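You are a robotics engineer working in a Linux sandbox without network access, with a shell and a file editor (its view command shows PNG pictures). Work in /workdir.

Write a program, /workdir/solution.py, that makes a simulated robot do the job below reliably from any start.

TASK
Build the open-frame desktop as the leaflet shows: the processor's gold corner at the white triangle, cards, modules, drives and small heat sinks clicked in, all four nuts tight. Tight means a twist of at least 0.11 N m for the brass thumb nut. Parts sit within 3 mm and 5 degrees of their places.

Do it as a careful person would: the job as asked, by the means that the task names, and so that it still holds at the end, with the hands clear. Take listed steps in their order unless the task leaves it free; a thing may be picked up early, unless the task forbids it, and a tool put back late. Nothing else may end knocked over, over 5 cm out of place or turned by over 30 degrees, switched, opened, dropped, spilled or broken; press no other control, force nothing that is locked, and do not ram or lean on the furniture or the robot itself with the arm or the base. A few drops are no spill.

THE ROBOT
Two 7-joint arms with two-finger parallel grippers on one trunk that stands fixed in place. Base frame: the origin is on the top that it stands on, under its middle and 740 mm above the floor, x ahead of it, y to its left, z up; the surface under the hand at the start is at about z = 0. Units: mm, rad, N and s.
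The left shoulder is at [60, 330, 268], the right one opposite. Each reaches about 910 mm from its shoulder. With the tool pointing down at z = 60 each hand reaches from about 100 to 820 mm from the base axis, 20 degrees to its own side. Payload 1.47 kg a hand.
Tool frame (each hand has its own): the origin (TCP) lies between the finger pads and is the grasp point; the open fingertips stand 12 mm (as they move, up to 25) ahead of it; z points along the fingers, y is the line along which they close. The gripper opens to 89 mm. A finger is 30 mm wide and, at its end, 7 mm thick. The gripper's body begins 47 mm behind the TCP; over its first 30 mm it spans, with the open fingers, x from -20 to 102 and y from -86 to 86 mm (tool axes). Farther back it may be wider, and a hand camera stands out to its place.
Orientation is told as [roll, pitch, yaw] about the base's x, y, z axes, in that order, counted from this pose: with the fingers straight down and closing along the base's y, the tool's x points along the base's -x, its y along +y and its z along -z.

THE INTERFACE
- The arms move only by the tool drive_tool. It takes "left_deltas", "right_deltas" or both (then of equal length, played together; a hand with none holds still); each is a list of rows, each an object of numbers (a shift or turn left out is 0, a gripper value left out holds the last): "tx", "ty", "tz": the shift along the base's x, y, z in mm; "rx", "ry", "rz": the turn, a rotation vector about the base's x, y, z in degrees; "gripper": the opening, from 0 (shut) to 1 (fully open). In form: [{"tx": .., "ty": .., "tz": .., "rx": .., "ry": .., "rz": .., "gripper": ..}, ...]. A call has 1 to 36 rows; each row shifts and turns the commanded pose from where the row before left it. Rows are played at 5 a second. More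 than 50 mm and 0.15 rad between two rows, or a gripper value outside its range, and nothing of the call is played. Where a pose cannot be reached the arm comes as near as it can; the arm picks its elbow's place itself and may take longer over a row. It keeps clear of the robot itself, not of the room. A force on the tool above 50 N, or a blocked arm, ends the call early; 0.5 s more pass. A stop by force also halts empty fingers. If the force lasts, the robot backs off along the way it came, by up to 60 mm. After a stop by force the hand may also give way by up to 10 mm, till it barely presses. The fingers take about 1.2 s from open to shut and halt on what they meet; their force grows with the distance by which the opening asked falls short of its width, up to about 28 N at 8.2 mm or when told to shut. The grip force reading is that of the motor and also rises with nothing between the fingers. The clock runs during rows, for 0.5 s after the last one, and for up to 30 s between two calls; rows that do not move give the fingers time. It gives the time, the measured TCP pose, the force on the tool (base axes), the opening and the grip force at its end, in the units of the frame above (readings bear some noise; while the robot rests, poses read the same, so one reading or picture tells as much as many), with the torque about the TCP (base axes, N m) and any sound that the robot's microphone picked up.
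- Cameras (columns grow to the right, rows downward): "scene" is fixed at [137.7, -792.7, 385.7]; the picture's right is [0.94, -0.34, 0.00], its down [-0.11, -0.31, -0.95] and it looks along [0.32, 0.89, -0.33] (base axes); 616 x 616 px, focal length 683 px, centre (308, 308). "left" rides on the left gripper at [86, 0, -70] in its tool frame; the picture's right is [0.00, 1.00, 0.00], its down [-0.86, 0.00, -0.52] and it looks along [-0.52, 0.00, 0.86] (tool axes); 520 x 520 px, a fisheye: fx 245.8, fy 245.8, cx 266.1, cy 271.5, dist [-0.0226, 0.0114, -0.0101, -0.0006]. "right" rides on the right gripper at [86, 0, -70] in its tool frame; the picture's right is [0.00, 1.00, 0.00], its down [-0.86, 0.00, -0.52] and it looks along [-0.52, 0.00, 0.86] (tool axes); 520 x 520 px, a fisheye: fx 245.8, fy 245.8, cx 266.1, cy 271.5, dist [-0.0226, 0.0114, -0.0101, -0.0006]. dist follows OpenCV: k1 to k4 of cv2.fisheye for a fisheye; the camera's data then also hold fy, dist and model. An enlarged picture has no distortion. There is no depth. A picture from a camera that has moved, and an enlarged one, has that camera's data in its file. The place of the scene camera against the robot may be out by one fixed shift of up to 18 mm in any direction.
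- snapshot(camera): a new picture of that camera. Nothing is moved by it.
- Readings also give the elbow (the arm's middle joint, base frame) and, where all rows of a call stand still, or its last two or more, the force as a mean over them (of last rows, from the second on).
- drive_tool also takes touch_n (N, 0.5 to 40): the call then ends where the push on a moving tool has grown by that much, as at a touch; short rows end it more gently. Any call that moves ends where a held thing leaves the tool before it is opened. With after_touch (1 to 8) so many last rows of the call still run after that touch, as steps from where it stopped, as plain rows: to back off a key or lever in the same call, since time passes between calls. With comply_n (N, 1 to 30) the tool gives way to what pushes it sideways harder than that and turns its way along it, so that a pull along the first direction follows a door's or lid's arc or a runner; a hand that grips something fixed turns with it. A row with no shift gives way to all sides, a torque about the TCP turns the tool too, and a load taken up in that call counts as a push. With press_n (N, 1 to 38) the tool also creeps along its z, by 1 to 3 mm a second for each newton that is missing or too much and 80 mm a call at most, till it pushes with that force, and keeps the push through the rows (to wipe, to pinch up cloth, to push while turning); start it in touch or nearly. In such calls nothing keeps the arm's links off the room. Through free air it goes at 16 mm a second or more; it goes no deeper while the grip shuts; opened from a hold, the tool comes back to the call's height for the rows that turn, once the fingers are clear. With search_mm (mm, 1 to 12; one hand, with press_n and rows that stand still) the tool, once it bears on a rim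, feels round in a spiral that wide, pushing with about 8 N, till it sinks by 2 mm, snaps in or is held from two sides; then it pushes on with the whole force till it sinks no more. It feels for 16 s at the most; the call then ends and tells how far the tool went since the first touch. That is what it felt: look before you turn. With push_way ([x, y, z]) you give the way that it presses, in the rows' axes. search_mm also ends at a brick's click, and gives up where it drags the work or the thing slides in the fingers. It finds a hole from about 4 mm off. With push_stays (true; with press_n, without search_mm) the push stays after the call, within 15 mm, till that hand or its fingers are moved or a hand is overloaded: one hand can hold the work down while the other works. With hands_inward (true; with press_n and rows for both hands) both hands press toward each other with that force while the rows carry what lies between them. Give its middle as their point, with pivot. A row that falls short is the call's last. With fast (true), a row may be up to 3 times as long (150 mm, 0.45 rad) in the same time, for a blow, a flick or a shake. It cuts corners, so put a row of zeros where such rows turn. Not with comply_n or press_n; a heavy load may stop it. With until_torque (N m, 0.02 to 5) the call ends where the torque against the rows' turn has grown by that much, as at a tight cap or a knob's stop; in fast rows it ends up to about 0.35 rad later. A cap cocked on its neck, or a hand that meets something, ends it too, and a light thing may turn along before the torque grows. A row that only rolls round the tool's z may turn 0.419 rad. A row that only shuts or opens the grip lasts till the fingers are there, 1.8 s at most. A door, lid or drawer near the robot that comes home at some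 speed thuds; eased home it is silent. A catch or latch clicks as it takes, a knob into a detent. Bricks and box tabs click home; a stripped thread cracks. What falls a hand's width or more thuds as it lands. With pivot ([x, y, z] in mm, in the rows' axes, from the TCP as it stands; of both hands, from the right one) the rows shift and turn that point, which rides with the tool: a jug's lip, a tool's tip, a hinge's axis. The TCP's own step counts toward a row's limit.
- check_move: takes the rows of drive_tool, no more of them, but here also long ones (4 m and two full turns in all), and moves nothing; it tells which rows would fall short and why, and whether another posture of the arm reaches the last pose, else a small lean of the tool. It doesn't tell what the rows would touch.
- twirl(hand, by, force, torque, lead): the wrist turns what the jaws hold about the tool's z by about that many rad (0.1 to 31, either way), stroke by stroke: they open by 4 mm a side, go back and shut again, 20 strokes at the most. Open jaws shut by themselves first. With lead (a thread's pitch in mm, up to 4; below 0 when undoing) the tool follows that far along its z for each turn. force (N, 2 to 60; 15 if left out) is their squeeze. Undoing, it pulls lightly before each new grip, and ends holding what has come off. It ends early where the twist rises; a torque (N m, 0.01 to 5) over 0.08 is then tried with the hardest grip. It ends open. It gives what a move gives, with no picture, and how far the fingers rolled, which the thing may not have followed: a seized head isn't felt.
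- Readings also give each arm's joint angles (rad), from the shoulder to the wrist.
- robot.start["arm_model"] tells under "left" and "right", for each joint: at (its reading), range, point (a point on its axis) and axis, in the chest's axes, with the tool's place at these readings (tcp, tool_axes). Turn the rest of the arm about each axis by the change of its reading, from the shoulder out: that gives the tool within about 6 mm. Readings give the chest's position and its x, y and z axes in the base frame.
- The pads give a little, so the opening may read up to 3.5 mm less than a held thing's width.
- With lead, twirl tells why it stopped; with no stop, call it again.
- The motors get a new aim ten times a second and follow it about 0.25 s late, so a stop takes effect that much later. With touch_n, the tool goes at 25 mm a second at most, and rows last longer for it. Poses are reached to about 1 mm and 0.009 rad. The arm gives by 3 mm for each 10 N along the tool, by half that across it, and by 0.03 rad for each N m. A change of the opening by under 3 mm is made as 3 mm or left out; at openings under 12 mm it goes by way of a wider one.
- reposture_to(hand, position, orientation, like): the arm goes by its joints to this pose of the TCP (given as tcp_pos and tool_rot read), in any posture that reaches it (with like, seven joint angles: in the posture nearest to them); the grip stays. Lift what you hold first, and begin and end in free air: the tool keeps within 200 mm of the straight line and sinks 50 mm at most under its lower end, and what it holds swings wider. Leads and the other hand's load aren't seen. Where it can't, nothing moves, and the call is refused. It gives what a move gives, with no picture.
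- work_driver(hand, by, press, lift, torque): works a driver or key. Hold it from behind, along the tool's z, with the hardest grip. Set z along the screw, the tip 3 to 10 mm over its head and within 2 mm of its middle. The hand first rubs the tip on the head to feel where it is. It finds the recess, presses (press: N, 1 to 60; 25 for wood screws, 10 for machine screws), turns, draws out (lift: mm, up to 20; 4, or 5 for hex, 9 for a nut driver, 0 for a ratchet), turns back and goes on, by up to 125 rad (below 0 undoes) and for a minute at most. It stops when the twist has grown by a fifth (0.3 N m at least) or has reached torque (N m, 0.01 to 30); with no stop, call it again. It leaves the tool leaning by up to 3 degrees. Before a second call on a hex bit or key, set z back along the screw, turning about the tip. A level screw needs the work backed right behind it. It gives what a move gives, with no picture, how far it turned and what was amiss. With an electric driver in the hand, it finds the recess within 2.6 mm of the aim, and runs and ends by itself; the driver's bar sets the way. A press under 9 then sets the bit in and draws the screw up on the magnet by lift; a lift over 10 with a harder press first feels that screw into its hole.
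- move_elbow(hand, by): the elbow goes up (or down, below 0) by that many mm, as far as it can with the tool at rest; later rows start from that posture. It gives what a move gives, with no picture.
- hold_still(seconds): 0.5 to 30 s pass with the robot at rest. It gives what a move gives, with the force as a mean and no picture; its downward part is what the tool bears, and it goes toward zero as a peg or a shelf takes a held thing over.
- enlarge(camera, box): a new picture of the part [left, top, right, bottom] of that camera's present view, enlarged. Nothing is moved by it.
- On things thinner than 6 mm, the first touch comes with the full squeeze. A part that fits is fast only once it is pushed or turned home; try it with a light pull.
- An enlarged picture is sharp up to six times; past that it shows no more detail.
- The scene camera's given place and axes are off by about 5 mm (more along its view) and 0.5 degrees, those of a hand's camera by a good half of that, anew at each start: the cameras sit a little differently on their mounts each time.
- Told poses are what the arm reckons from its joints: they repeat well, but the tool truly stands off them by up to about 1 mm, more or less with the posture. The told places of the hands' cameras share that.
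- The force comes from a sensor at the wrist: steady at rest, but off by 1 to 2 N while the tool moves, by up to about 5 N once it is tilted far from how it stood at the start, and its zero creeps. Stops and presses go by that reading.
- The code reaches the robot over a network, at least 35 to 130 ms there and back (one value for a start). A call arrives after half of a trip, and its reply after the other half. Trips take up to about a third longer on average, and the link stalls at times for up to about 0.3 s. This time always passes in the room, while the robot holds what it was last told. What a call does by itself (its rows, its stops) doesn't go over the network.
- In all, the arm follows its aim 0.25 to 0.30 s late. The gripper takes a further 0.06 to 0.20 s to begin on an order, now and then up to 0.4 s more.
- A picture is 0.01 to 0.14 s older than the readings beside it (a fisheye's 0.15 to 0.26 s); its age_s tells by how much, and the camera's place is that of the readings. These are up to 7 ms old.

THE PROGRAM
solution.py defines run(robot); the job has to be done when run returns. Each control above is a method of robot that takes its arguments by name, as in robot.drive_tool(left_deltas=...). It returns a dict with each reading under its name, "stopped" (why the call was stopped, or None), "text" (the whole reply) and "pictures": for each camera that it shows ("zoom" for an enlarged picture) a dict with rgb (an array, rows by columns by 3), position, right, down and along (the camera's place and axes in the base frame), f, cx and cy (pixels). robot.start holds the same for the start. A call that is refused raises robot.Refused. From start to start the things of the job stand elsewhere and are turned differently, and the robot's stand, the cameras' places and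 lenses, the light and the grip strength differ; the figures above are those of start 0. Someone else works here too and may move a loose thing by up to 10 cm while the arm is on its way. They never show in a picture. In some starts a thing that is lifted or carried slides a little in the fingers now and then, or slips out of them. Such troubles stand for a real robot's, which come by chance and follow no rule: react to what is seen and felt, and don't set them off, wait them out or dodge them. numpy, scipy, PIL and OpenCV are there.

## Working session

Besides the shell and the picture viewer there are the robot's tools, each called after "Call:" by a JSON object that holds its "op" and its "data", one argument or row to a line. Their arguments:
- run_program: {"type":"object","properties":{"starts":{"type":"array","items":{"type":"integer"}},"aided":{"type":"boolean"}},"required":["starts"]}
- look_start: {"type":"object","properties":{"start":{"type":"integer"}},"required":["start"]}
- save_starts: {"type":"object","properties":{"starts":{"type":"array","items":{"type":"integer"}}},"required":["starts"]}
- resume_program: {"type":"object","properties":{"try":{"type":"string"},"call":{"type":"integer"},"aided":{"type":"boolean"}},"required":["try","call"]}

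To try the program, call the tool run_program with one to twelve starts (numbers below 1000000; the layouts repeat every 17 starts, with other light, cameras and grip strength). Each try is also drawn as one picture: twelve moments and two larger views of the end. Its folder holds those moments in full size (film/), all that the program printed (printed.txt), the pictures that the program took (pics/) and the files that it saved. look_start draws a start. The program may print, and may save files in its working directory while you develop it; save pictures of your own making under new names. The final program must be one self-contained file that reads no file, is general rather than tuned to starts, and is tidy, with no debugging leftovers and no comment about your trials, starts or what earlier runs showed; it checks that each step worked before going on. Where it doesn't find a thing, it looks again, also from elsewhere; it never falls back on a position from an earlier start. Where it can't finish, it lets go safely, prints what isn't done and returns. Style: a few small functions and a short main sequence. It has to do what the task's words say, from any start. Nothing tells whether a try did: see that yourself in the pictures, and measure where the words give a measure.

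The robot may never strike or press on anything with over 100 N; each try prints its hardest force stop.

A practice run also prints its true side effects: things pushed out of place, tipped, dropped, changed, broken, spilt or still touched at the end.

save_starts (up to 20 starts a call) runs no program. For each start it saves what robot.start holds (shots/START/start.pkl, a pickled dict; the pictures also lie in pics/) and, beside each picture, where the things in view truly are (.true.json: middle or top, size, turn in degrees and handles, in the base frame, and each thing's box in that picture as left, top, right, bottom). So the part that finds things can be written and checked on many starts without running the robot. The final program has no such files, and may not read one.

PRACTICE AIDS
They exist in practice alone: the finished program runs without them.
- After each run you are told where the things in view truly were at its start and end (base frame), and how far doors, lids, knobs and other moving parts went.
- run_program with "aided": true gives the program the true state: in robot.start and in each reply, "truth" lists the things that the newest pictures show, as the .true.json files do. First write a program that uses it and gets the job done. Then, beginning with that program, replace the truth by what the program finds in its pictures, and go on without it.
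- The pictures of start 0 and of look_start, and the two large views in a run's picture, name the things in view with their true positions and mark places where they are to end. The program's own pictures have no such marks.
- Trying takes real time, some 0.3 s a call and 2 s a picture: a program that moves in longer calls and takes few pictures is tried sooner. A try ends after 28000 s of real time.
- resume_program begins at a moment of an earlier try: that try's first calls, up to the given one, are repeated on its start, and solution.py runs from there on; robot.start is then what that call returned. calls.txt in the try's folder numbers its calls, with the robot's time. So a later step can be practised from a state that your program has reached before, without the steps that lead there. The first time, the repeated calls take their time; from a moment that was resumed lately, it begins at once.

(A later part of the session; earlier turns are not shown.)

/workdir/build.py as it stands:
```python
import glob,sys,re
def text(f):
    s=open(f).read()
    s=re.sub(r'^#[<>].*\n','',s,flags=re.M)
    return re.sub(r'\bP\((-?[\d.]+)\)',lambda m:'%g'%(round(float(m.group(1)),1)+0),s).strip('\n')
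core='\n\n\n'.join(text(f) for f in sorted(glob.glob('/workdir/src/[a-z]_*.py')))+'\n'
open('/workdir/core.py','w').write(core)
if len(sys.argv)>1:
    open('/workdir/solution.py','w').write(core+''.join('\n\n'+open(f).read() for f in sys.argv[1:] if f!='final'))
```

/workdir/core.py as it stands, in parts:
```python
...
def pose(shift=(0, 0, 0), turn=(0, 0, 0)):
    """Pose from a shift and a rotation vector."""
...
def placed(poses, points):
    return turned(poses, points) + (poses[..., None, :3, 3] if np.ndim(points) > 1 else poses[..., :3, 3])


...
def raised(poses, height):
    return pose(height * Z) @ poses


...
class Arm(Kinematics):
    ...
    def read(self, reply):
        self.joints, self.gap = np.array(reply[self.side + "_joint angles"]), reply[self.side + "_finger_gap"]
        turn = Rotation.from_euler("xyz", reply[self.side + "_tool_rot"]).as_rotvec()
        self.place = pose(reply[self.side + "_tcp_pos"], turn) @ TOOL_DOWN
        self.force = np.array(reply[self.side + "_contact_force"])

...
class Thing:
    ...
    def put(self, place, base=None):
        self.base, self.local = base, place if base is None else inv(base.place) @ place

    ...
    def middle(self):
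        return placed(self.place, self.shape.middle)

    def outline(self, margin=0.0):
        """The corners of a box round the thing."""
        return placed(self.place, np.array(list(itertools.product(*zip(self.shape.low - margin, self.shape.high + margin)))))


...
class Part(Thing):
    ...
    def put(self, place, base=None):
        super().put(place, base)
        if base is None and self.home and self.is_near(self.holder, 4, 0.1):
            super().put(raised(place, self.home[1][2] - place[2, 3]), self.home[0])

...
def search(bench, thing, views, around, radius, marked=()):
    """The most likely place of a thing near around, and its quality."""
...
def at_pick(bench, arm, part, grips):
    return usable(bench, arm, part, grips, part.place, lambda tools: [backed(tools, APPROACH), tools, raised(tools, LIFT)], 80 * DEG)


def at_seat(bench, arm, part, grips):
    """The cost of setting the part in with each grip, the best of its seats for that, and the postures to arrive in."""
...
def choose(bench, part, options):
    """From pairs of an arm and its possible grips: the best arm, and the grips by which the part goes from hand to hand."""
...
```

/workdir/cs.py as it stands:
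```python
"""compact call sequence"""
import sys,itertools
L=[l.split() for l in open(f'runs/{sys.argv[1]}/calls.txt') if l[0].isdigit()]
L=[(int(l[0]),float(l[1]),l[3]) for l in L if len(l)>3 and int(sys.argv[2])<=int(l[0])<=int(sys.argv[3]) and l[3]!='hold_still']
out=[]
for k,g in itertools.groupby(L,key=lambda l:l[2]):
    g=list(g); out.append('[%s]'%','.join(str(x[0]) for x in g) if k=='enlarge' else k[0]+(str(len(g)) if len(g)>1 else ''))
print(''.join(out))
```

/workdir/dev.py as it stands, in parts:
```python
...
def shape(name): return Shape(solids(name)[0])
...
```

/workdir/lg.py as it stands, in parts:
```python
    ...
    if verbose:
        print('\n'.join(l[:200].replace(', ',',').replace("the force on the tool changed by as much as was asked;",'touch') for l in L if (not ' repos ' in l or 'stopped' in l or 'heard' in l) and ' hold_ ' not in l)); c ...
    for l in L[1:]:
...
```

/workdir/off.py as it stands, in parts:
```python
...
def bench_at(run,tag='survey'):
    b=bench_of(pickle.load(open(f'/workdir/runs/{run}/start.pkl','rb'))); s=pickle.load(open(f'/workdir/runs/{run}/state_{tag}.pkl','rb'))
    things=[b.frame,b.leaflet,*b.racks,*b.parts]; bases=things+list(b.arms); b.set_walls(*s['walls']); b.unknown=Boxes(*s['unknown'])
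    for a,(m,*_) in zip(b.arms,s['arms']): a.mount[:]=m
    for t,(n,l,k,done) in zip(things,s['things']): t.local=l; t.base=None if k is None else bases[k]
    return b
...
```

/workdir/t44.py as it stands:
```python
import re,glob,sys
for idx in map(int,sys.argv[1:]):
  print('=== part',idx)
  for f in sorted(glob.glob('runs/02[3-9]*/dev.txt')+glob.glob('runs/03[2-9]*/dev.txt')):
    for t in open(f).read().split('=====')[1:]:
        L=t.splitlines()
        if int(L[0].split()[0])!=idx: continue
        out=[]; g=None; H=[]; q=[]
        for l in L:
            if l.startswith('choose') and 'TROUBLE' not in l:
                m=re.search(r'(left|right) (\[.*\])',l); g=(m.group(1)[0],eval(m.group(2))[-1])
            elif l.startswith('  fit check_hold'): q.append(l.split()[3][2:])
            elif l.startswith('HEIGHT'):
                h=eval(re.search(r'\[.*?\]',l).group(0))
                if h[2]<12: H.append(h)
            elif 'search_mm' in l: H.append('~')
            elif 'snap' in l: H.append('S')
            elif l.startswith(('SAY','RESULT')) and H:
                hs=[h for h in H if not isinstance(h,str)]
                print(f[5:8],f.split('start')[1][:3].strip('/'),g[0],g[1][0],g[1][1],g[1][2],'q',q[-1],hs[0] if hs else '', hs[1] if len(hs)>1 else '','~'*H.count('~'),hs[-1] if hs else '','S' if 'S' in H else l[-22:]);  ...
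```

```bash
cd /workdir; export OMP_NUM_THREADS=1 OPENBLAS_NUM_THREADS=1; python3 t44.py 15 9 10| sed 's/, /,/g; s/\.0\b//g' | awk '/===/ || !/S$/ || /~/' | cut -c1-170; python3 lg.py 030 9 14 15 | cut -c1-400
```

```text
=== part 15
023 54 l 16.1 [7,4,55] [0,0,-1] q .60 [0,0.4,8.7] [0.3,0.4,4.8] ~ [0.4,0.2,-0.7] S
023 55 r 16.1 [6,-28,57] [0,-0.01,-1] q .56 [0.9,-0.1,8.5] [0.6,0.5,3.6] ~ [1.5,-0.6,-1.4] S
023 56 l 16.3 [7,5,56] [0,0,-1] q .67 [0.1,-0.2,8.6] [0.3,-0.4,3.5] ~ [-0.3,0,-1.6] S
023 62 l 16.2 [8,4,56] [-0.01,0,-1] q .66 [-0.4,-0.5,8.5] [-0.2,-0.1,3.7] ~ [0.3,-0.4,-0.5] S
029 79 l 16.2 [7,4,55] [-0.01,0,-1] q .70 [0.5,-0.1,9.3] [0.4,0.1,3.7] ~ [0.2,0,-0.3] S
029 81 l 16.2 [7,4,57] [0,0,-1] q .74 [-0.7,0.4,8.2] [-0.8,0.3,5.2] ~ [-0.3,0.7,0.3] S
029 82 l 16.2 [7,4,56] [0,0,-1] q .62 [0.5,0,8.3] [0.5,0.4,3.9] ~ [0.2,0.2,-0.5] S
029 90 l 16.1 [7,4,56] [0,0,-1] q .74 [0.5,0.7,8.7] [0.1,0.8,4] ~ [0,0,-0.2] S
029 91 r 16.1 [7,-20,55] [0,0.01,-1] q .50 [-0.1,0.7,9.8] [0.1,0.3,5.2] ~ [0.1,-0.1,0.9] S
=== part 9
023 56 l 7.8 [0,0,39] [0.01,0,-1] q .33 [0.3,-0.6,6.6] [0.2,-0.5,3] ~ [-0.8,0.3,-1.8] S
026 64 l 7.9 [0,0,40] [0,0,-1] q .39 [-0.1,-0.5,6.4] [-0.2,-0.7,2.9] ~ [-0.7,-1.6,1] S
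026 70 r 7.7 [0,0,40] [0,0.01,-1] q .31 [0.3,-0.8,5.9] [0.3,-0.5,2.8] ~ [-0.2,2,0.6] mory stick is not home
029 78 l 7.8 [-1,0,39] [0.01,0,-1] q .45 [0,0.7,6] [0.4,-0.2,3.4] ~ [-0.2,-1,-0.1] S
029 81 l 7.8 [0,0,39] [0,0,-1] q .50 [0,0.4,5.8] [-0.6,0,2.7] ~ [-0.2,-1.7,-0.8] S
029 82 r 7.8 [1,1,38] [0,-0.01,-1] q .37 [-0.1,-0.5,6.5] [-0.5,0.8,3.1] ~ [-0.3,0.8,-1.2] S
029 90 l 7.8 [0,0,39] [0,0,-1] q .43 [0.2,-0.1,6.5] [0.2,0.6,3] ~ [0.3,2,0.1] S
=== part 10
023 61 l 7.8 [1,1,39] [0,0,-1] q .52 [-0.2,-0.2,6.4] [0.1,-1,2.9] ~ [0.5,0.4,0.8] S
023 62 l 7.8 [1,0,39] [0,0,-1] q .43 [-0.9,-0.8,6.5] [-0.5,0.1,2.5] ~ [0.1,0.1,-1.5] S
026 64 l 7.9 [0,0,40] [0,0,-1] q .32 [-0.3,0.1,6] [-0.1,-0.2,3.3] ~ [0.1,-1.5,0.1] S
026 68 l 7.8 [0,0,40] [0.01,0,-1] q .28 [-0.1,-0.1,5.9] [-0.4,0.5,2.4] ~ [-0.8,0.6,-0.3] S
029 81 l 7.8 [0,0,40] [0,0,-1] q .41 [-0.3,0.6,5.7] [-0.3,0.4,4.2] ~ [0.4,-2.4,-1.4] S
## 030_start77
9 memory  @89 S22q.34 L[6.6] T.51:0.6 h.52:1.0 h.36:2.2 f.38:1.6 h.35:2.0 f.37:0.3 z5.8 z-5.5 W1 z7.0 z-0.9 <snap> z-2.1
14 networ @144 S22q.56 {no grip gets  into its place} S22q.62 {no grip gets  into its place} S22q.59 {no grip gets  into its place} S22q.60 {no grip gets  into its place} S22q.55 {no grip gets  into its place} S22q.63 {no grip gets  into its place} S22q.55 {no grip gets  into its place} S22q.57 {no grip gets  into its place} S22q.62 {no grip gets  into its place} {RESULT False}
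15 graphi @205 S22q.64 L[15.4] T.73:0.3 h.66:0.9 h.64:6.6 z39.3 {has moved in fingers} h.64:0.2 h.64:0.1 f.40:1.4 h.67:0.1 f.33:0.4 z8.9 z-2.0 W1 z10.0 z2.5 ~ z-1.9 W2 z-1.5 f.33:0.6 <snap> PT
## 030_start79
9 memory  @91 S22q.47 L[6.6] T.60:0.3 h.56:1.0 h.40:1.3 f.40:1.7 h.40:0.3 f.37:0.3 z6.3 z-0.1 <snap> z-2.7
14 networ @131 S22q.57 L[24.0,1.6] T.47:0.1 h.41:0.4 h.36:0.3 T.46:1.2 h.43:1.2 h.46:1.1 T.29:2.2 h.40:0.5 h.72:0.2 f.33:0.6 h.72:0.2 f.30:0.7 z8.8 z-1.4 W1 z10.0 z-1.4 W2 z-1.6 f.16:0.8 <snap> PT
15 graphi @245 S22q.67 L[15.4] T.65:0.6 h.57:0.4 h.68:0.5 f.25:0.3 h.68:0.9 f.18:0.5 z9.6 z-2.7 W1 z10.0 z-2.8 W2 z-1.8 f.27:0.7 <snap> PT
## 030_start82
9 memory  @92 S22q.43 R[6.6] T.55:1.0 h.51:1.4 h.41:0.3 f.39:0.8 h.38:1.2 f.34:0.4 z7.1 z-2.9 W1 z7.0 z-0.6 <snap> z-1.9
14 networ @151 S22q.53 L[24.0,1.6] T.34:0.4 h.39:0.3 h.25:1.1 T.47:1.1 h.48:1.3 h.31:3.1 f.48:7.7 h.45:0.5 f.48:0.3 z9.2 z0.1 W2 z0.6 f.14:0.2 <snap> PT
15 graphi @239 S22q.26 L[15.4] T.25:0.1 h.14:1.8 h.13:0.5 f.29:1.2 h.17:0.6 f.14:1.0 z9.1 z-4.2 W1 z10.0 z4.0 ~ z2.8 z2.6 % z2.4 z2.9 % z2.0 z2.3 ~ z-0.4 W1 z10.0 z-5.3 W0 {has missed its slot} h.04:3.6 h.03:3.6 f.36:0.8 h.04:3.4 f.15:0.9 z9.4 z-8.7 W1 z10.0 z5.2 ~ z4.1 z4.7 % z4.7 z4.8 % z4.8 ~ z-4.7 {does not go in} S22q.36 L[62.0,15.4] T.55:0.1 h.28:1.0 h.60:0.5 T.52:1.0 h.53:0.7 h.59:1.1 f.35:
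## 030_start85
9 memory  @96 S22q.47 L[6.6] T.64:0.5 h.47:1.0 h.39:0.9 f.41:1.2 h.40:0.7 f.37:0.2 z6.5 z-0.4 W2 z0.1 f.34:0.6 <snap> PT
14 networ @156 S22q.52 L[22.5,10.6] T.47:0.9 h.52:0.9 h.22:0.4 T.38:1.5 h.29:0.5 !R h.42:2.7 f.43:1.9 h.40:0.3 f.37:0.2 z9.4 z-0.1 W2 z1.3 f.42:0.5 <snap> PT
15 graphi @251 S22q.76 L[15.4] T.76:0.2 h.61:0.3 h.70:1.9 f.31:1.3 h.72:0.3 f.21:0.4 z9.3 z-2.0 W1 z10.0 z-1.8 W2 z-1.2 f.27:0.9 <snap> PT
```

```bash
cd /workdir; python3 lg.py 029_start79 14 -v | awk '/HEIGHT offe/{c++} c>=1' | head -50 | cut -c1-190
```

```text
(no output)
```

```bash
cd /workdir; awk '/===== 14/,/===== 16/' runs/029_start79/dev.txt | grep -v " repos \| hold_ " | awk '/keeps changing/{c++} c>=1' | head -42 | cut -c1-200 | sed 's/, /,/g;s/the force on the tool changed by as much as was asked/touch/'; grep -h -B3 -A1 "WALLS" runs/030*/dev.txt | grep -c BEAR; python3 - <<'E'
import glob,re,numpy as np
for f in sorted(glob.glob('/workdir/runs/030*/dev.txt')):
    B=[];name=''
    for l in open(f):
        if l.startswith('====='): name=l.split()[2]
        if 'BEAR' in l: B.append(np.array(eval(l.split('BEAR')[1])))
        if ' drive ' in l: side=0 if l.split()[3]=='l' else 1
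        if l.startswith('walls_felt'):
            idle,x=map(lambda s:np.array(eval(s)),re.findall(r'\[.*?\]',l)); print(f[-13:-8],name,l.split()[2],[(round((idle-b[side])@x,1),round((b[side]-idle)[2],1)) for b in B[-2:]])
E
```

```text
SAY network card: the network card keeps changing hands
  fit check_hold #1097 q0.51 d [0.04,0.0,-0.72] [0.4,0.2,-0.1] f234 err 
choose network card right [(2.6,[0.0,-3.0,74.0],[0.01,0.26,-0.97],0.0)] (0.0s)
  fit check_hold #1103 q0.52 d [0.19,0.45,4.04] [-0.1,0.8,-0.2] f231 err 
  fit check_frame #1105 q0.46 d [1.18,-0.86,0.45] [0.0,0.0,0.0] f747 err 
  1106 t2435 drive r 6x{tx: 0.51,ty: -0.45,tz: -27.13,rx: 0.18,ry: 0.78,rz: -0.18} {touch_n: 4} -> [329.0,354.9,118.0] F [1.1,-0.5,-0.2] g 1.6 
  fit check_hold #1108 q0.50 d [0.0,-0.09,0.6] [0.0,0.3,-0.1] f244 err 
  fit check_frame #1110 q0.47 d [0.38,0.19,0.09] [0.0,0.0,0.0] f647 err 
  1111 t2440 drive r 3x{tx: 0.44,ty: 0.18,tz: -4.2,rx: 0.03,ry: 0.34,rz: -0.1} {touch_n: 4} -> [329.4,354.9,113.5] F [1.4,0.1,-0.3] g 1.6 
HEIGHT feel [0.5,0.0,8.5]
  1112 t2442 drive r 7x{tz: -16.48} {touch_n: 4} -> [329.4,355.2,105.9] F [1.2,-0.4,0.7] g 1.6 {'stopped': ' touch;'}
HEIGHT feel [0.1,0.0,0.9]
HEIGHT feel [0.1,0.0,0.9]
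  1113 t2443 drive r 1x{tz: -2.0} {} -> [329.4,355.2,105.9] F [1.2,-0.7,3.1] g 1.6 
  1114 t2444 drive r 1x{ty: -0.03,tz: -2.6} {} -> [329.5,355.4,105.9] F [0.9,-1.1,5.1] g 1.6 
  1115 t2445 drive r 1x{tx: -0.1,ty: -0.21,tz: -3.1} {} -> [329.6,355.3,105.9] F [0.3,-1.2,8.2] g 1.6 
  1116 t2446 drive r 1x{tx: -0.23,ty: -0.15,tz: -3.88} {} -> [329.5,355.5,105.9] F [0.8,-1.8,12.6] g 1.6 
  1117 t2446 drive r 1x{tx: -0.11,ty: -0.35,tz: -4.0} {} -> [329.9,356.1,105.8] F [0.5,-2.5,16.5] g 1.9 
  1118 t2447 drive r 1x{tx: -0.42,ty: -0.84,tz: -4.0} {} -> [330.3,356.4,105.4] F [1.0,-3.0,19.9] g 1.9 
  1119 t2448 drive r 1x{tx: -0.65,ty: -1.0,tz: -2.72} {} -> [330.2,356.1,105.3] F [1.1,-2.9,22.1] g 1.9 
  1120 t2449 drive r 1x{tx: -0.57,ty: -0.88,tz: -1.84} {} -> [330.0,355.4,105.1] F [1.5,-2.6,24.0] g 1.9 
  1121 t2450 drive r 1x{tx: -0.39,ty: -0.36,tz: -1.08} {} -> [330.0,355.3,105.0] F [1.3,-2.7,24.6] g 1.9 
  1122 t2451 drive r 1x{tx: -0.41,ty: -0.3,tz: -0.84} {} -> [330.0,355.1,105.0] F [2.3,-2.7,25.4] g 1.6 
  1123 t2453 drive r 5x{tx: 3.48,ty: 4.02,tz: 25.15,rx: 1.36,ry: -0.63,rz: -0.07} {} -> [329.8,354.6,105.2] F [1.3,-1.2,0.9] g 1.6 
HEIGHT set_ [-0.7,1.6,0.3]
  1124 t2454 drive r 1x{gripper: 0.11} {} -> [329.9,354.4,105.2] F [1.1,-0.5,0.2] g 9.9 
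  1125 t2456 drive r 4x{tx: -16.31,ty: -2.74,tz: 63.11,rx: 0.23,ry: -0.11,rz: -0.23} {} -> [313.0,351.5,167.6] F [1.1,-0.2,-0.2] g 9.9 
  1126 t2457 drive l 1x{gripper: 0.0} {} -> [332.0,330.4,621.8] F [-1.0,-0.1,-0.9] g 0.0 
  fit check_frame #1131 q0.22 d [-1.38,0.39,-0.16] [0.0,0.0,0.0] f734 err 
  1132 t2467 drive l 4x{tx: -1.42,ty: 0.42,tz: -28.2,rx: -0.02,ry: -0.04} {touch_n: 4} -> [331.4,355.4,130.9] F [-0.4,-0.5,-0.8] g 0.0 
  1133 t2470 drive l 11x{tz: -26.0} {touch_n: 4} -> [331.2,355.2,103.8] F [-0.1,-0.5,-1.1] g 0.0 
  1134 t2472 drive l 5x{tz: 54.0} {} -> [331.3,355.1,158.1] F [-0.1,-0.4,-1.2] g 0.0 
press_home PRESSED False (17.1s)
  1135 t2473 drive l 1x{gripper: 0.0} {} -> [331.3,355.1,158.2] F [-0.1,-0.5,-1.1] g 0.0 
  fit check_frame #1137 q0.21 d [0.0,-0.09,0.1] [0.0,0.0,0.0] f731 err 
  1138 t2476 drive l 4x{tx: -0.04,ty: -0.12,tz: -27.82,rx: 0.02,ry: -0.02} {touch_n: 4} -> [331.0,355.0,130.5] F [-0.1,-0.3,-0.9] g 0.0 
  1139 t2479 drive l 11x{tz: -26.0} {touch_n: 4} -> [331.5,354.9,103.3] F [0.1,-0.3,-0.7] g 0.0 
  1140 t2480 drive l 5x{tz: 54.0} {} -> [331.0,354.9,158.3] F [0.1,-0.6,-1.0] g 0.0 
press_home PRESSED False (11.5s)
SAY network card: the network card is not home
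  1142 t2484 drive l 1x{gripper: 1.0} {} -> [164.9,466.7,309.3] F [0.3,-0.4,-0.8] g 88.7 
  1172 t2525 drive r 1x{gripper: 1.0} {} -> [171.0,-170.2,309.5] F [0.9,-0.2,0.6] g 88.7 
20
art77 memory 1 [(np.float64(2.7), np.float64(0.6)), (np.float64(0.5), np.float64(0.2))]
art77 graphics 1 [(np.float64(-0.1), np.float64(0.0)), (np.float64(-3.3), np.float64(-1.1))]
art77 graphics 2 [(np.float64(3.1), np.float64(-0.5)), (np.float64(-4.1), np.float64(0.0))]
art77 flash 1 [(np.float64(-0.1), np.float64(-0.2)), (np.float64(-3.4), np.float64(1.0))]
art79 network 1 [(np.float64(-0.1), np.float64(0.0)), (np.float64(-2.5), np.float64(-0.3))]
art79 network 2 [(np.float64(3.2), np.float64(-0.3)), (np.float64(-2.2), np.float64(0.1))]
art79 graphics 1 [(np.float64(0.0), np.float64(-0.1)), (np.float64(-2.8), np.float64(1.0))]
art79 graphics 2 [(np.float64(1.3), np.float64(0.2)), (np.float64(-1.7), np.float64(0.4))]
art82 memory 1 [(np.float64(2.8), np.float64(-0.6)), (np.float64(0.1), np.float64(0.3))]
art82 network 2 [(np.float64(1.3), np.float64(0.4)), (np.float64(-1.4), np.float64(-0.3))]
art82 graphics 1 [(np.float64(-0.2), np.float64(-0.2)), (np.float64(-1.4), np.float64(0.0))]
art82 graphics 1 [(np.float64(0.2), np.float64(0.0)), (np.float64(-3.3), np.float64(-0.1))]
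art82 graphics 0 [(np.float64(0.4), np.float64(0.1)), (np.float64(-0.5), np.float64(-0.2))]
art82 graphics 1 [(np.float64(4.7), np.float64(-0.4)), (np.float64(-0.0), np.float64(-0.2))]
art82 flash 2 [(np.float64(1.4), np.float64(0.4)), (np.float64(-3.8), np.float64(1.9))]
art85 memory 2 [(np.float64(1.3), np.float64(-0.1)), (np.float64(-2.6), np.float64(0.7))]
art85 network 2 [(np.float64(2.1), np.float64(-0.4)), (np.float64(-0.9), np.float64(0.1))]
art85 graphics 1 [(np.float64(0.4), np.float64(-0.1)), (np.float64(-4.1), np.float64(0.2))]
art85 graphics 2 [(np.float64(1.3), np.float64(-0.2)), (np.float64(-1.1), np.float64(0.4))]
art85 flash 1 [(np.float64(-0.0), np.float64(-0.3)), (np.float64(-3.3), np.float64(-0.9))]
```

```bash
cd /workdir; cat > t45.py <<'E'
import re,glob,sys,collections
R=collections.defaultdict(list)
for f in sorted(glob.glob('runs/02[69]*/dev.txt')+glob.glob('runs/03[2-9]*/dev.txt')):
    for t in open(f).read().split('=====')[1:]:
        L=t.splitlines(); k=int(L[0].split()[0]); seq=[]
        for l in L:
            m=re.search(r'drive . (\d+)x.*-> (\[.*?\]) F (\[.*?\]) g (\S+)',l)
            if not m: continue
            z,F,g=eval(m.group(2))[2],eval(m.group(3))[2],float(m.group(4))
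            if m.group(1)=='1' and 'gripper' not in l and 'touch' not in l or 'snap' in l:
                seq.append((z,F,g))
                if 'snap' in l: R[k].append(('P' if g<.5 else 'h')+'%.0f'%max(x[1] for x in seq)); break
            else:
                if len(seq)>3 and seq[-1][2]>.5: R[k].append('(%.0f:%.1f)'%(max(x[1] for x in seq),seq[0][0]-seq[-1][0]))
                seq=[]
for k in sorted(R): print(k,*R[k])
E
python3 t45.py
```

```text
0 (8:-0.3) (8:0.0) (7:-0.1) (8:0.1) (6:-0.1) (7:0.3) (7:0.1) (9:-0.1) (7:0.0) (7:0.0)
1 h16 h20 h23 h23 h23 h25 h22 h25 (26:0.3) P35 (25:0.1) h23 (25:0.4) P36 h23 (26:3.1) (26:0.6) P28 h25 h25 h20 (26:0.4) P33 h20 h22 h21 h25 h25 h22
2 (25:0.6) P25 (26:1.2) P35 h26 h25 h24 h25 h24 h23 h22 (25:2.4) P35 (26:2.2) P37 h25 h23 h23 (25:1.9) P30 h24 h22 h18 h21 (25:4.5) h25 (25:1.7) P32 (25:3.3) P27 h18
3 (8:0.0) (8:0.0) (9:-0.1) (7:0.0) (8:0.0) (7:0.1) (8:0.0) (6:0.2) (7:0.0) (6:0.1) (8:0.1) (6:-0.1)
4 (8:-0.2) (7:0.0) (8:-0.1) (9:-0.1) (7:-0.1) (6:-0.2) (8:-0.1) (7:-0.1) (7:0.0)
9 h26 (26:0.2) P40 h24 (27:0.3) P32 h24 (26:0.3) P43 (26:0.2) (27:0.4) P29 h23 (26:0.3) P29 h16 (25:0.2) P41 h24 (26:0.3) P24 h20 (24:0.3) P27 h24 h21 (26:0.2) P32 h25 h25 h19 (28:0.2) P29 h25
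10 h23 (26:0.3) P27 h20 (28:0.2) P28 h24 (26:0.3) P36 h23 h26 h23 h25 h23 h24 h21 h23 h23 h21 (27:0.2) P38 (26:0.0) P32 (26:0.1) P42 h25 h24 h20 h18
11 h-1 h0 h21 h14 h24 h18 h19 (24:0.4) P27 h16 h23 h0 h22 h16 h14 (25:1.7) (25:1.4) P19 h18 h16 h19 h15 h23 h0 (26:1.4) P19 h22
12 h-2 h-1 h-5 h16 h1 h22 h1 h2 h1 h16 h0 h19 h10 h17 h15 h0 h13 h1 h0 (27:1.7) (27:4.2) (24:0.3) (27:0.3) (27:0.2) h0 h21 h2
13 h1 h-1 h1 h1 h1 h10 h1 h6 h1 h9 h-4 h1 h2 h1 h-0 h-0 h2 h-1 h-1 h-4 h8 h8
14 (27:0.3) P39 (27:0.3) (26:0.3) P34 (26:0.8) P31 h26 (24:0.4) P42 (26:0.4) P29 (26:0.5) P40 (26:0.3) P35 (24:0.6) P38 (26:0.4) P33 (26:1.1) P39 (26:0.7) P31 (28:0.8) P41 (25:0.9) (25:1.0) P37 (26:0.5) P31 (27:0.0) (25:1.4) P43 (26:0.2) P39 (27:0.4) P39 (25:0.3) P31 (26:2.1) P40 (26:0.8) P42 (25:0.5) P26
15 (26:0.9) P38 (26:0.2) P36 (26:0.4) P36 (23:2.5) P31 (25:1.5) P29 (26:0.3) P35 (26:1.0) P30 (25:0.3) P33 (26:0.7) P31 (25:1.2) P34 (25:0.3) P40 (25:0.4) P36 (26:0.4) P27 (25:0.8) P36 (26:0.5) P36 (26:0.3) P34 (27:0.3) P36 (24:0.5) P30 (28:1.6) P30 (27:0.3) P35 (26:1.4) P41 (28:0.9) P38 (25:0.4) P30
16 h24 h26 h18 h23 h23 h22 h23 h16 h25 h22 h24 h25 h24 h24 h20 h22 h24 h13 h16 h16 h22 h-1 h21
17 h24 h15 h15 h15 h13 h15 h18 h24 h19 h20 h20 h15 h22 h22 (25:0.9) P29 h19 h24 h22 h16 h19 h23 h24 h21
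18 (26:0.8) P24 h22 h21 h19 h22 h24 h24 h19 h18 (24:0.4) P24 h19 h13 h22 h14 h17 h17 h23 h18 h21 (28:0.8) P26 h19 h23 h24
```

```bash
cd /workdir; export OMP_NUM_THREADS=1 OPENBLAS_NUM_THREADS=1; python3 t44.py 11 | sed 's/, /,/g; s/\.0\b//g' | cut -c1-170; python3 t44.py 16 17 18| sed 's/, /,/g; s/\.0\b//g' | awk '/===/ || !/S$/ || /~/' | cut -c1-170; cat off.py; cat t42.py
```

```text
=== part 11
023 52 r 53 [1,1,43] [-0.03,-0.01,-1] q .40 [0.3,-0.2,8.5] [-0.3,-0.5,4.1] ~ [-1.1,-0.2,-2.2] S
023 53 r 53 [0,0,43] [-0.03,0,-1] q .31 [0,0.7,7.9] [-0.6,0.5,7.7] ~ [-1.8,0.2,0.7] S
023 54 r 53 [0,0,42] [-0.03,-0.01,-1] q .31 [-0.5,0.3,9.1] [-0.4,0.1,5.1] ~ [-0.8,0.2,-1.5] S
023 55 r 53 [0,-1,43] [-0.02,0.01,-1] q .33 [-0.6,-0.4,8.9] [-0.6,-0.2,5.3] ~ [-0.8,-0.2,-1] S
023 56 l 14.3 [1,0,43] [0,0.02,-1] q .29 [0,-0.2,9.3] [-0.2,0.3,5.4] ~ [-0.1,0.4,-1.4] S
023 57 r 53.1 [0,0,43] [-0.02,0,-1] q .31 [-0.5,-0.2,8.9] [0.3,-0.3,4.1] ~ [-0.4,0.1,-2.1] S
023 58 r 53.1 [0,1,35] [0.01,0,-1] q .35 [-0.1,-0.2,8.6] [0.3,0,5.3] ~ [-0.1,0,0.2] S
023 59 l 52.8 [0,1,50] [0.01,-0.01,-1] q .32 [0.3,-1,9.1] [0.3,0,5.8] ~ [2.8,0.1,-1] S
023 60 l 53 [0,0,34] [-0.01,0,-1] q .38 [-0.5,-0.3,9.5] [0.1,0,5] ~ [0.3,0,-1.5] S
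023 61 r 53 [1,-1,42] [-0.03,0,-1] q .38 [-1,0.1,8.7] [-0.4,0.3,4.7] ~ [0.5,0.3,-0.6] S
023 62 r 53 [0,0,44] [-0.01,-0.01,-1] q .29 [-0.1,0.3,9.7] [-0.3,-0.2,3.7] ~ [-0.5,-0.2,-1.4] S
026 63 r 53 [1,1,44] [-0.03,0,-1] q .44 [-0.4,-0.5,8.9] [0.4,0,4.2] ~ [1.2,0.2,-1.5] S
026 64 l 13.9 [0,0,43] [0,-0.04,-1] q .33 [-0.1,0.4,9.3] [0,-0.7,5.4] ~ [-0.1,-1,0.7] S
026 65 r 53 [0,0,36] [-0.01,0,-1] q .25 [-0.1,0.3,9.4] [-0.7,0.2,6.4] ~~ [-3,0.9,-2.8] S
026 66 r 52.9 [0,1,42] [-0.02,0,-1] q .29 [-0.2,-0.2,9.8] [0.4,-0.2,3.9] ~ [0.1,-0.2,-2] S
026 67 r 52.9 [0,0,44] [-0.02,0,-1] q .29 [-0.1,0.7,9.5] [-0.7,0,6.2] ~~ [-2.1,0,-2] S
026 68 l 13.8 [0,0,43] [0,0.01,-1] q .32 [0.5,-0.3,9] [0.1,0.7,6.6] ~ [0.3,0.9,-0.3] S
026 70 r 53.1 [1,0,44] [-0.02,0,-1] q .26 [-0.6,0.3,9.6] [-0.5,-0.3,5.7] ~ [-1.3,-0.2,-1.2] S
026 71 r 52.9 [0,0,43] [-0.02,0.01,-1] q .29 [0,-0.1,9.1] [0.5,-0.3,7.3] ~~ [-1.3,0,1] S
026 72 r 52.8 [0,1,43] [-0.02,0,-1] q .38 [-0.2,0.6,8.8] [-0.8,-0.5,6.3] ~ [-0.9,-0.3,-1.6] S
026 75 r 53.1 [0,0,34] [-0.01,0,-1] q .32 [-0.3,0,8.3] [-0.2,-0.7,4.7] ~~ [-1.5,-0.5,-2.2] S
026 76 r 53.1 [0,0,43] [-0.03,0,-1] q .30 [0.3,-0.2,9.4] [0.3,-0.2,4.7] ~ [-0.7,-0.3,-0.8] S
029 77 l 52.8 [0,-1,35] [0,0,-1] q .37 [0.3,-0.1,8.3] [-1.1,-0.5,4.5] ~ [-0.8,-0.2,-1.8] S
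029 78 r 53 [1,1,43] [-0.03,0,-1] q .43 [-0.1,-0.5,9] [0,-0.2,4.1] ~ [0.8,-0.2,-2] S
029 79 r 53.1 [0,-1,43] [-0.01,0,-1] q .33 [0.2,0,9.3] [-0.3,0.2,3.5] ~ [-0.5,-0.1,-1] S
029 80 r 53 [0,0,42] [-0.02,0.01,-1] q .42 [0.3,-0.7,9.3] [0,-0.1,3.9] ~ [0.9,-0.2,-0.3] wer module is not home
029 80 l 13 [0,0,42] [0,0,-1] q .42 [-0.1,0.2,2.9]   [-0.1,0.2,2.9] wer module is not home
029 80 r 13 [0,0,42] [0,0,-1] q .42 [0.6,1.3,5]   [0.6,1.3,5] wer module is not home
029 80 r 53 [0,0,34] [-0.02,0,-1] q .38 [0.2,-0.5,9.3] [-0.9,-0.5,3.9] ~ [-0.6,-0.7,-0.1] S
029 81 l 13.8 [0,0,43] [0,-0.01,-1] q .37 [-0.1,0.4,8.8] [0,0.9,4] ~ [-0.1,0.6,-1] S
029 82 r 13.9 [1,0,43] [-0.01,0,-1] q .30 [-0.1,0.5,9.1] [-0.2,-0.4,5.8] ~ [-0.3,-0.6,-0.5] S
029 83 r 53 [0,-1,43] [-0.01,0.01,-1] q .30 [-0.5,0.3,8.6] [-1.1,0.1,7.7] ~ [-1.5,0,-0.4] S
029 84 r 52.9 [1,0,42] [-0.03,0,-1] q .32 [-0.4,-0.3,9.2] [-0.5,0.1,4.8] ~ [-0.6,0,-0.3] S
029 85 l 13.9 [0,0,42] [0,0.01,-1] q .34 [0.1,-0.5,8.6] [0.1,-0.1,4.7] ~~ [-0.1,-0.2,-0.5] S
029 86 r 53.1 [1,-1,43] [-0.03,0,-1] q .31 [0.5,-0.3,9.7] [-0.2,0.1,5.7] ~ [-1.3,0.2,-0.3] S
029 90 l 13.8 [-1,0,43] [0,0,-1] q .34 [0.1,-0.4,9.1] [0,-0.4,5.9] ~~ [-0.5,-0.7,2.6]  module does not go in
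029 90 l 13.8 [0,0,43] [0,0.02,-1] q .33 [0.6,-0.3,8.7] [-0.2,-0.2,6.9] ~~ [0.1,-0.3,2.6]  module does not go in
029 90 l 13.8 [0,0,43] [0,0,-1] q .36 [0.5,0.4,9.3] [0.1,-1.4,4.5] ~ [0.1,-1.3,0.2] S
029 91 r 53.1 [0,0,43] [0,0,-1] q .28 [-0.8,0.6,10.3] [-1.3,-0.3,7] ~~ [-1.7,-0.3,-1.8] S
=== part 16
023 59 l 12.5 [0,0,103] [0,0,-1] q .37 [-0.4,0.6,-0.2] [-0.4,0.9,-0.2] ~ [0.6,1,-0.4] S
023 62 l 12.6 [0,0,101] [0,0,-1] q .35 [0.2,0.2,-0.2] [0.3,0.2,-0.2] ~ [0.4,0.2,-1.4] S
026 66 r 12.7 [0,0,101] [0,0,-1] q .20 [0.5,0,-0.3] [0.5,0.1,-0.3] ~ [0.2,0.4,-1.9] S
026 68 r 12.6 [-1,0,100] [0.01,0,-1] q .21 [-0.2,1,0.4] [-0.2,0.8,0.4] ~ [-0.3,0.5,-0.5] S
026 75 r 12.5 [0,1,102] [-0.01,-0.01,-1] q .22 [-0.2,0.7,0.3] [-0.3,0.7,0.4] ~ [-1.2,-0.2,-1.6] S
026 76 l 12.5 [0,0,102] [0.01,0,-1] q .35 [-0.5,-0.1,0.6] [-0.4,0,0.6] ~ [0.5,0.6,-0.9] S
029 79 l 12.5 [0,0,100] [0,0,-1] q .45 [1.5,-0.1,0.6] [1.7,-0.2,0.8] ~ [1.7,0.1,-1.1] S
029 82 r 12.8 [0,1,102] [0,0,-1] q .22 [-0.7,0.9,0.8] [-0.8,0.7,1] ~ [-1.5,0.1,-0.6] S
029 83 r 12.6 [0,-1,102] [0,0.01,-1] q .17 [-0.8,-0.5,1.7] [-1,-0.6,1.7] ~ [-0.7,-0.5,0.5] S
029 85 l 12.5 [0,1,102] [0,0,-1] q .40 [-0.1,-0.1,-0.3] [0,-0.1,-0.3] ~ [0.2,-0.6,-1.7] S
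029 90 l 12.6 [0,0,101] [0,0,-1] q .35 [0.6,0.2,-0.7] [0.3,-0.4,-1.7] ~ [0.3,-0.4,-1.7] S
=== part 17
023 55 r 12.6 [0,-1,102] [0,0,-1] q .26 [0.6,0.5,-1.8] [0.7,0.8,-1.8] ~ [1.1,0.4,-3.4] S
023 57 r 12.6 [0,0,102] [0,0,-1] q .20 [0.1,1.2,-2.1] [0.4,0.6,-2.3] ~ [0.2,0.7,-3.7] S
023 58 r 13 [-22,0,104] [0.26,0,-0.97] q .35 [2,0.1,-2.2] [1.8,0.2,-2.2] ~ [0.8,0,-4.9] S
023 62 r 12.6 [-1,0,102] [0.02,0,-1] q .23 [0.9,0.2,-1.7] [0.9,0.2,-1.7] ~ [0.9,0.2,-1.7] S
026 64 r 12.6 [0,0,102] [-0.01,0,-1] q .34 [-1,0,-1] [-1.1,0,-1] ~ [0.6,0,-2.5] S
026 65 r 12.5 [0,0,101] [0,0,-1] q .21 [0.1,0.7,-0.9] [0.4,0.5,-1.1] ~ [0.1,0.6,-2.2] S
026 70 r 12.5 [0,0,100] [0.01,0,-1] q .20   ~~  k drive does not go in
026 70 r 12.5 [1,0,99] [0,0,-1] q .19   ~~  k drive does not go in
026 72 r 12.5 [-1,1,100] [0.01,-0.01,-1] q .22 [0.6,0.8,-0.9] [0.6,0.7,-0.9] ~ [0.3,1.5,-2.1] S
026 75 r 12.5 [-1,1,101] [0.01,-0.01,-1] q .22 [8.7,0.1,3.1] [8.9,0.2,3.1] ~ [8.9,0.2,3.1] k drive does not go in
026 75 r 13 [10,1,117] [0.03,0,-1] q .30 [-2.5,-1.3,11.5] [-2.4,-1.2,10.9] ~~ [-6.2,-0.9,6.7] k drive does not go in
029 79 r 12.5 [0,-1,100] [0,0.01,-1] q .26 [-0.6,0.3,-0.7] [-0.6,0.3,-0.6] ~ [0.2,0.7,-2.2] S
029 82 r 12.8 [-1,0,102] [0.01,-0.01,-1] q .25 [-0.3,1.3,-1.6] [-0.2,1.3,-1.5] ~ [-0.2,0.5,-3.2] S
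029 83 r 12.6 [0,-1,100] [0,0.01,-1] q .18 [-0.3,-0.9,1.1] [-0.5,-0.9,1.1] ~ [-0.3,-0.8,-0.1] S
029 85 r 12.5 [1,0,102] [-0.01,0.01,-1] q .23 [-0.3,0.6,0.6] [-0.2,0.4,0.7] ~ [-0.4,0.1,-0.6] S
=== part 18
023 54 r 12.5 [0,1,101] [0,0,-1] q .26 [0.1,0.5,-0.1] [-0.1,0.7,0] ~ [1.2,0.3,-1.8] S
023 55 r 12.6 [-1,-1,101] [0.01,0.01,-1] q .24 [0.1,-0.2,0.4] [-0.1,-0.2,0.4] ~ [0.4,-0.3,-0.9] S
023 56 l 12.6 [0,0,101] [0,0,-1] q .40 [0.7,0.7,-0.9] [0.9,0.6,-0.9] ~ [1.8,0.5,-2.7] S
023 58 l 12.5 [-41,0,79] [0.7,0,-0.71] q .64 [-0.8,1.1,0.1] [-0.8,1,0.6] ~ [-0.8,0.6,-0.1]  the purple disk drive
023 60 l 12.7 [0,0,101] [0,0,-1] q .42 [0.9,0.9,-1.2] [1,0.6,-0.8] ~ [1.3,0.3,-3] S
023 61 r 12.5 [0,0,101] [-0.01,0,-1] q .35 [0.5,-0.5,9.7] [1.4,0.6,2.3] ~ [3.3,1.2,0.6] S
026 68 r 12.6 [0,-1,101] [0.02,0.01,-1] q .18 [0.5,0.7,3.7] [0.6,0.7,3.7] ~ [0.6,0.8,1.9] S
026 71 r 12.7 [1,1,102] [-0.01,0,-1] q .21 [-0.3,0.7,-0.2] [-0.1,0.4,-0.1] ~ [0.2,0.4,-1.5] S
026 72 r 12.5 [-1,0,101] [0.01,-0.01,-1] q .18 [0.2,0.8,0.3] [0.1,1.1,0.4] ~ [0.2,0.8,-1.1] S
026 75 r 12.5 [0,0,102] [0,0,-1] q .27 [-1.1,0.1,0.4] [-0.9,-0.4,0.4] ~ [-0.7,-0.2,0.4] S
029 83 r 12.6 [0,-1,100] [0,0.01,-1] q .22 [0.2,0.4,1.2] [0.1,0.6,1.2] ~ [-0.7,0.8,0] S
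"""offline benches: live(run) from a try's pictures, old(s) from the stored layouts"""
from dev import *
import os,types,functools
from core import *
import core as C
def truth(s):
    T={}
    for f in glob.glob(f'/workdir/shots/{s%17}/pics/*.true.json'):
        for t in json.load(open(f))['things']: T[t['name'],tuple(t['centre'])]=t
    for t in data(s%17)['truth'].values(): T[t['name'],tuple(t['centre'])]=t
    return list(T.values())
def err(T,p,place): return min([np.linalg.norm(placed(place,p.shape.middle)-t['centre']) for t in T if t['name'].endswith(p.name)] or [-1])
def bench_of(st): return Bench(types.SimpleNamespace(start=st))
def live(run,first=8,last=27):
    b=bench_of(pickle.load(open(f'/workdir/runs/{run}/start.pkl','rb'))); s=pickle.load(open(f'/workdir/runs/{run}/state_survey.pkl','rb'))
    b.set_walls(*s['walls'])
    for a,(m,g,_,_) in zip(b.arms,s['arms']): a.mount[:]=m
    for t,(n,l,k,d) in zip([b.frame,b.leaflet,*b.racks],s['things']): t.local=l
    calls=[l.split() for l in open(f'/workdir/runs/{run}/dev.txt') if ' repos ' in l]; V=[]
    for f in sorted(glob.glob(f'/workdir/runs/{run}/pics/*zoom*.png')):
        n=int(os.path.basename(f).split('_')[0])
        if n>s['n']: continue
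        side=[c[3] for c in calls if int(c[0])<n][-1]; a=b.arms[side=='r']; V.append((n,View(load(f),a.mount,a.gains))); a.gains=V[-1][1].gains
    return b,[v for n,v in sorted(V,key=lambda x:x[0])][first:last]
def old(s):
    M=mounts(); D=data(s); b=bench_of(pickle.load(open(f'/workdir/shots/{s}/start.pkl','rb'))); L=pickle.load(open(f'/workdir/data/lay{s}.pkl','rb'))
    for t,p in zip([b.frame,b.leaflet,*b.racks],L): t.put(p)
    V=[View(r[1],M[s,r[0]].copy(),riders=[(hand_shape(89),r[3])]) for r in D['survey']]
    b.set_walls(table_edge(V,0,b.leaflet.place[0,3]+120),table_edge(V,1,b.left-40)+6)
    return b,V
_sh={}
def shp(sol):
    k=pickle.dumps([r.round(2).tolist() for c,r in sol[:3]]+[len(sol)])
    if k not in _sh: _sh[k]=Shape([(c.replace('metal','steel'),r) for c,r in sol])
    return _sh[k]
def unpack(d):
    v=View.__new__(View); v.rgb=cv2.imdecode(d['jpg'],1); v.lens=d['lens']; v.told=d['told']; v.mount=d['mount']; v.gains=d['gains']; v.riders=[(shp(s),p) for s,p in d['riders']]; return v
def surveyed(s,racks=True):
    run=glob.glob(f'/workdir/runs/01[67]_start{s%17+17}')[0]
    b=bench_of(pickle.load(open(f'{run}/start.pkl','rb'))); st=pickle.load(open(f'{run}/state_survey.pkl','rb')); b.set_walls(*st['walls'])
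    for a,(m,g,_,_) in zip(b.arms,st['arms']): a.mount[:]=m
    for t,(n,l,k,d) in zip([b.frame,b.leaflet,*(b.racks if racks else [])],st['things']): t.local=l
    return b,rebalance(b,[unpack(d) for d in pickle.load(open(f'{run}/views.pkl','rb'))])
def mosaic(V,x0=-50,x1=720,y0=-520,y1=740,s=1.,z=0):
    U,W=np.meshgrid(np.arange(y1,y0,-1/s),np.arange(x1,x0,-1/s)); P=np.stack([W,U,0*U+z],-1); best=np.full(U.shape,1e9); out=np.zeros(U.shape+(3,))
    for v in V:
        px=v.pixels(P); c=np.linalg.norm((P-v.camera[:3,3])[...,:2],axis=-1)+1e6*~v.shows(P)+3e5*(px[...,1]>v.lens['cy']+.42*v.lens['f']); m=(c<best)&(c<1e6); out[m]=v.colours(px)[m]; best[m]=c[m]
    return out.clip(0,255).astype(np.uint8)
def rebalance(b,V):
    for v in V:
        a=min(b.arms,key=lambda a:np.abs(a.mount-v.mount).max()); v.gains=a.tint*table_gains(v.rgb*a.tint,.08)[1]
    return V
@functools.lru_cache()
def bench_at(run,tag='survey'):
    b=bench_of(pickle.load(open(f'/workdir/runs/{run}/start.pkl','rb'))); s=pickle.load(open(f'/workdir/runs/{run}/state_{tag}.pkl','rb'))
    things=[b.frame,b.leaflet,*b.racks,*b.parts]; bases=things+list(b.arms); b.set_walls(*s['walls']); b.unknown=Boxes(*s['unknown'])
    for a,(m,*_) in zip(b.arms,s['arms']): a.mount[:]=m
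    for t,(n,l,k,done) in zip(things,s['things']): t.local=l; t.base=None if k is None else bases[k]
    return b
def stored(run,k,who=None):
    t=[x for x in open(f'/workdir/runs/{run}/dev.txt').read().split('=====')[1:] if x.split()[0]==str(k)][0]; out=[]
    for w,n in re.findall(r'fit (\w+) #(\d+)',t):
        if who and w not in who: continue
        d=pickle.load(open(f'/workdir/runs/{run}/ov/{int(n):04d}_{w}.pkl','rb')); d['views']=rebalance(bench_at(run),[unpack(v) for v in d['views']]); d['others']=[(shp(s),p) for s,p in d['others']]; d['who']=w; d['n']=int(n); out.append(d)
    return out
def crop(v,S,T,size=260,g=.8,ov=False):
    u=v.pixels(placed(T,S.corners)); c=(u.max(0)+u.min(0))/2; h=int(min(260,np.ptp(u,axis=0).max()*.58))
    im=cv2.getRectSubPix(overlay(v,[(S,T)],g=g) if ov else gam((v.rgb*v.gains).clip(0,255),g),(2*h,2*h),tuple(c.tolist())); return cv2.resize(im,(size,size),interpolation=cv2.INTER_AREA)
from off import *
from t7 import found
import time,sys
def d(g): return 'w%.0f o%s z%s c%.1f'%(g.widths[0],g.tools[0,:3,3].round(1),g.tools[0,:3,2].round(2),g.costs[0])
B=found(3)
for p in B.parts[:5]: p.put(B.frame.place@p.seats[0],B.frame)
for k in (5,13):
    p=B.parts[k]; G=p.grips; print(p.name,{float(w):(int((G.widths==w).sum()),round(float(G.costs[G.widths==w].min()),2)) for w in np.unique(G.widths)})
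    xy=B.parts[5].middle*[1,1,0] if k==5 else B.parts[6].middle*[1,1,0]+[35,0,0]
    for rest in p.rests:
        T=pose(xy,.7*Z)@rest; T=raised(T,-placed(T,p.shape.corners)[:,2].min()); p.put(T); p.strayed=True; t0=time.time()
        try:
            arm,ch=choose(B,p,[(a,at_pick(B,a,p,G)[0]) for a in B.arms]); print(' up',rest[2,:3].round(),arm.side,*map(d,ch),'%.0fs'%(time.time()-t0))
        except Trouble as e: print(' up',rest[2,:3].round(),e)
```

```bash
cd /workdir; export OMP_NUM_THREADS=1 OPENBLAS_NUM_THREADS=1; python3 build.py; cat > t46.py <<'E'
from off import *
import time,sys,glob,json
def d(g): return 'w%.0f o%s z%s c%.1f'%(g.widths[0],g.tools[0,:3,3].round(1),g.tools[0,:3,2].round(2),g.costs[0])
B=bench_at('029_start78',10); print(B.back,B.left,B.racks[0].outline().round()[::2,:2].tolist(),[ (p.name,p.middle.round().tolist()) for p in B.parts[9:11]])
for p in B.parts[9:11]:
  for yaw in (0,np.pi):
    T=pose((333,-358,0),(np.pi/2+yaw-.1)*Z)@p.lying[0]@pose(-p.shape.middle); T=raised(T,-placed(T,p.shape.corners)[:,2].min()); old=p.local,p.base; p.put(T); p.strayed=True; t0=time.time()
    opts=[(a,at_pick(B,a,p,p.grips)[0]) for a in B.arms]; print([(a.side,np.isfinite(g.costs).sum()) for a,g in opts],[(a.side,np.isfinite(at_seat(B,a,p,p.grips)[0]).sum()) for a in B.arms])
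    try:
        arm,ch=choose(B,p,opts); print(arm.side,*map(d,ch),'%.0fs'%(time.time()-t0))
    except Trouble as e: print(e)
    p.local,p.base=old
E
python3 t46.py
```

```text
675.1631315920462 546.0 [[393.0, -187.0], [530.0, -179.0], [406.0, -424.0], [543.0, -416.0]] [('memory stick', [360.0, 113.0, 44.0]), ('memory stick', [412.0, 350.0, 26.0])]
[('left', np.int64(5)), ('right', np.int64(21))] [('left', np.int64(846)), ('right', np.int64(846))]
right w36 o[-22.  24.  18.] z[1. 0. 0.] c3.1 w7 o[  0.  -16.   49.7] z[ 0. -0. -1.] c7.7 2s
[('left', np.int64(3)), ('right', np.int64(19))] [('left', np.int64(846)), ('right', np.int64(846))]
right w36 o[-22. -24.  18.] z[1. 0. 0.] c3.1 w7 o[ 0.  16.  49.7] z[ 0. -0. -1.] c7.8 1s
[('left', np.int64(5)), ('right', np.int64(21))] [('left', np.int64(846)), ('right', np.int64(846))]
right w36 o[-22.  24.  18.] z[1. 0. 0.] c3.1 w7 o[  0.  -16.   49.7] z[ 0. -0. -1.] c7.7 2s
[('left', np.int64(5)), ('right', np.int64(21))] [('left', np.int64(846)), ('right', np.int64(846))]
right w36 o[-22. -24.  18.] z[1. 0. 0.] c3.1 w7 o[ 0.  16.  49.7] z[ 0. -0. -1.] c7.7 1s
```

```bash
cd /workdir; export OMP_NUM_THREADS=1 OPENBLAS_NUM_THREADS=1; python3 pv.py 031_start100 -l 1150 1500; python3 cs.py 031_start100 1150 1420; cat t12.py
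```

```text
1151:256,-44 1154:443,-46 1157:155,-231 1160:345,-231 1163:499,-227 1166:487,-48 1169:447,-93 1174:142,368 1177:276,376 1180:500,366 1183:142,166 1186:387,193 1189:540,172 1192:108,-31 1195:278,-25 1198:448,-13 1203:202,-204 1206:371,-218 1209:507,-234 1214:125,-206 1219:233,-387 1222:418,-381 1226:389,304 1229:426,331 1232:361,287 1235:480,176 1238:426,120 1241:590,146 1245:142,366 1248:276,378 1251:499,367 1254:143,166 1257:389,193 1260:541,173 1263:106,-31 1266:276,-25 1269:447,-13 1273:203,-204 1276:371,-219 1279:506,-233 1284:125,-206 1289:233,-386 1292:419,-381 1296:361,283 1299:454,283 1302:425,290 1305:142,368 1308:275,377 1311:498,366 1314:143,166 1317:387,194 1320:540,172 1323:107,-30 1326:276,-26 1329:447,-14 1333:202,-204 1336:373,-219 1339:507,-234 1344:125,-207 1349:233,-386 1352:417,-379 1356:454,128 1359:494,137 1362:502,191 1366:191,401 1369:337,382 1372:540,385 1375:178,184 1378:356,183 1381:503,176 1384:92,-19 1387:365,-17 1390:515,-26 1394:195,-205 1397:346,-227 1400:522,-228 1403:179,-422 1406:353,-428 1409:550,-425 1413:427,-455 1416:425,-481 1421:430,-385 1426:359,259 1429:368,285 1432:332,196 1435:141,368 1438:277,377 1441:500,366 1444:143,166 1447:387,192 1450:540,172 1453:106,-30 1456:276,-26 1459:446,-14 1463:204,-204 1466:373,-218 1469:508,-234 1474:124,-205 1479:232,-386 1482:416,-380 1486:453,180 1489:491,230 1492:484,177 1495:141,367 1498:276,377
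[1151]r[1154]r[1157]r[1160]r[1163]r[1166]r[1169]r2d[1174]r[1177]r[1180]r[1183]r[1186]r[1189]r[1192]r[1195]r[1198]r2d[1203]r[1206]r[1209]r3[1214]r3[1219]r[1222]r2[1226]r[1229]r[1232]r[1235]r[1238]r[1241]r2[1245]r[1248]r[1251]r[1254]r[1257]r[1260]r[1263]r[1266]r[1269]r2[1273]r[1276]r[1279]r3[1284]r3[1289]r[1292]r2[1296]r[1299]r[1302]r[1305]r[1308]r[1311]r[1314]r[1317]r[1320]r[1323]r[1326]r[1329]r2[1333]r[1336]r[1339]r3[1344]r3[1349]r[1352]r2[1356]r[1359]r[1362]r2[1366]r[1369]r[1372]r[1375]r[1378]r[1381]r[1384]r[1387]r[1390]r2[1394]r[1397]r[1400]r[1403]r[1406]r[1409]r2[1413]r[1416]r3
from off import *
def stray(run,n):
    d=pickle.load(open(f'runs/{run}/stray_{n}.pkl','rb')); bench_at.cache_clear(); b=bench_at(run,'s%d'%n)
    st=pickle.load(open(f'runs/{run}/state_s{n}.pkl','rb'))
    for t,(nm,l,k,dn) in zip([b.frame,b.leaflet,*b.racks,*b.parts],st['things']): t.done,t.strayed=dn
    d['views']=rebalance(b,[unpack(v) for v in d['views']]); d['part']=b.parts[d['k']]; return b,d
def strays(run): return sorted(int(f.split('_')[-1][:-4]) for f in glob.glob(f'runs/{run}/stray_*.pkl'))
if __name__=='__main__':
    run='019_start45'; n=[n for n in strays(run) if n>830][1]; b,d=stray(run,n); ims=[]
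    for p in b.parts[5:9]:
        S=b.frame.place@p.seats[0]; T,q=fit(p.shape,S,d['views'],np.array([1,1,3,.03,.03,.01]),b.sights(p)); print(step_between(S,T).round(2),q)
    for v in d['views']: ims.append(crop(v,b.parts[4].shape,b.parts[4].place,420))
    save('v/a.png',tile(ims,3))
```

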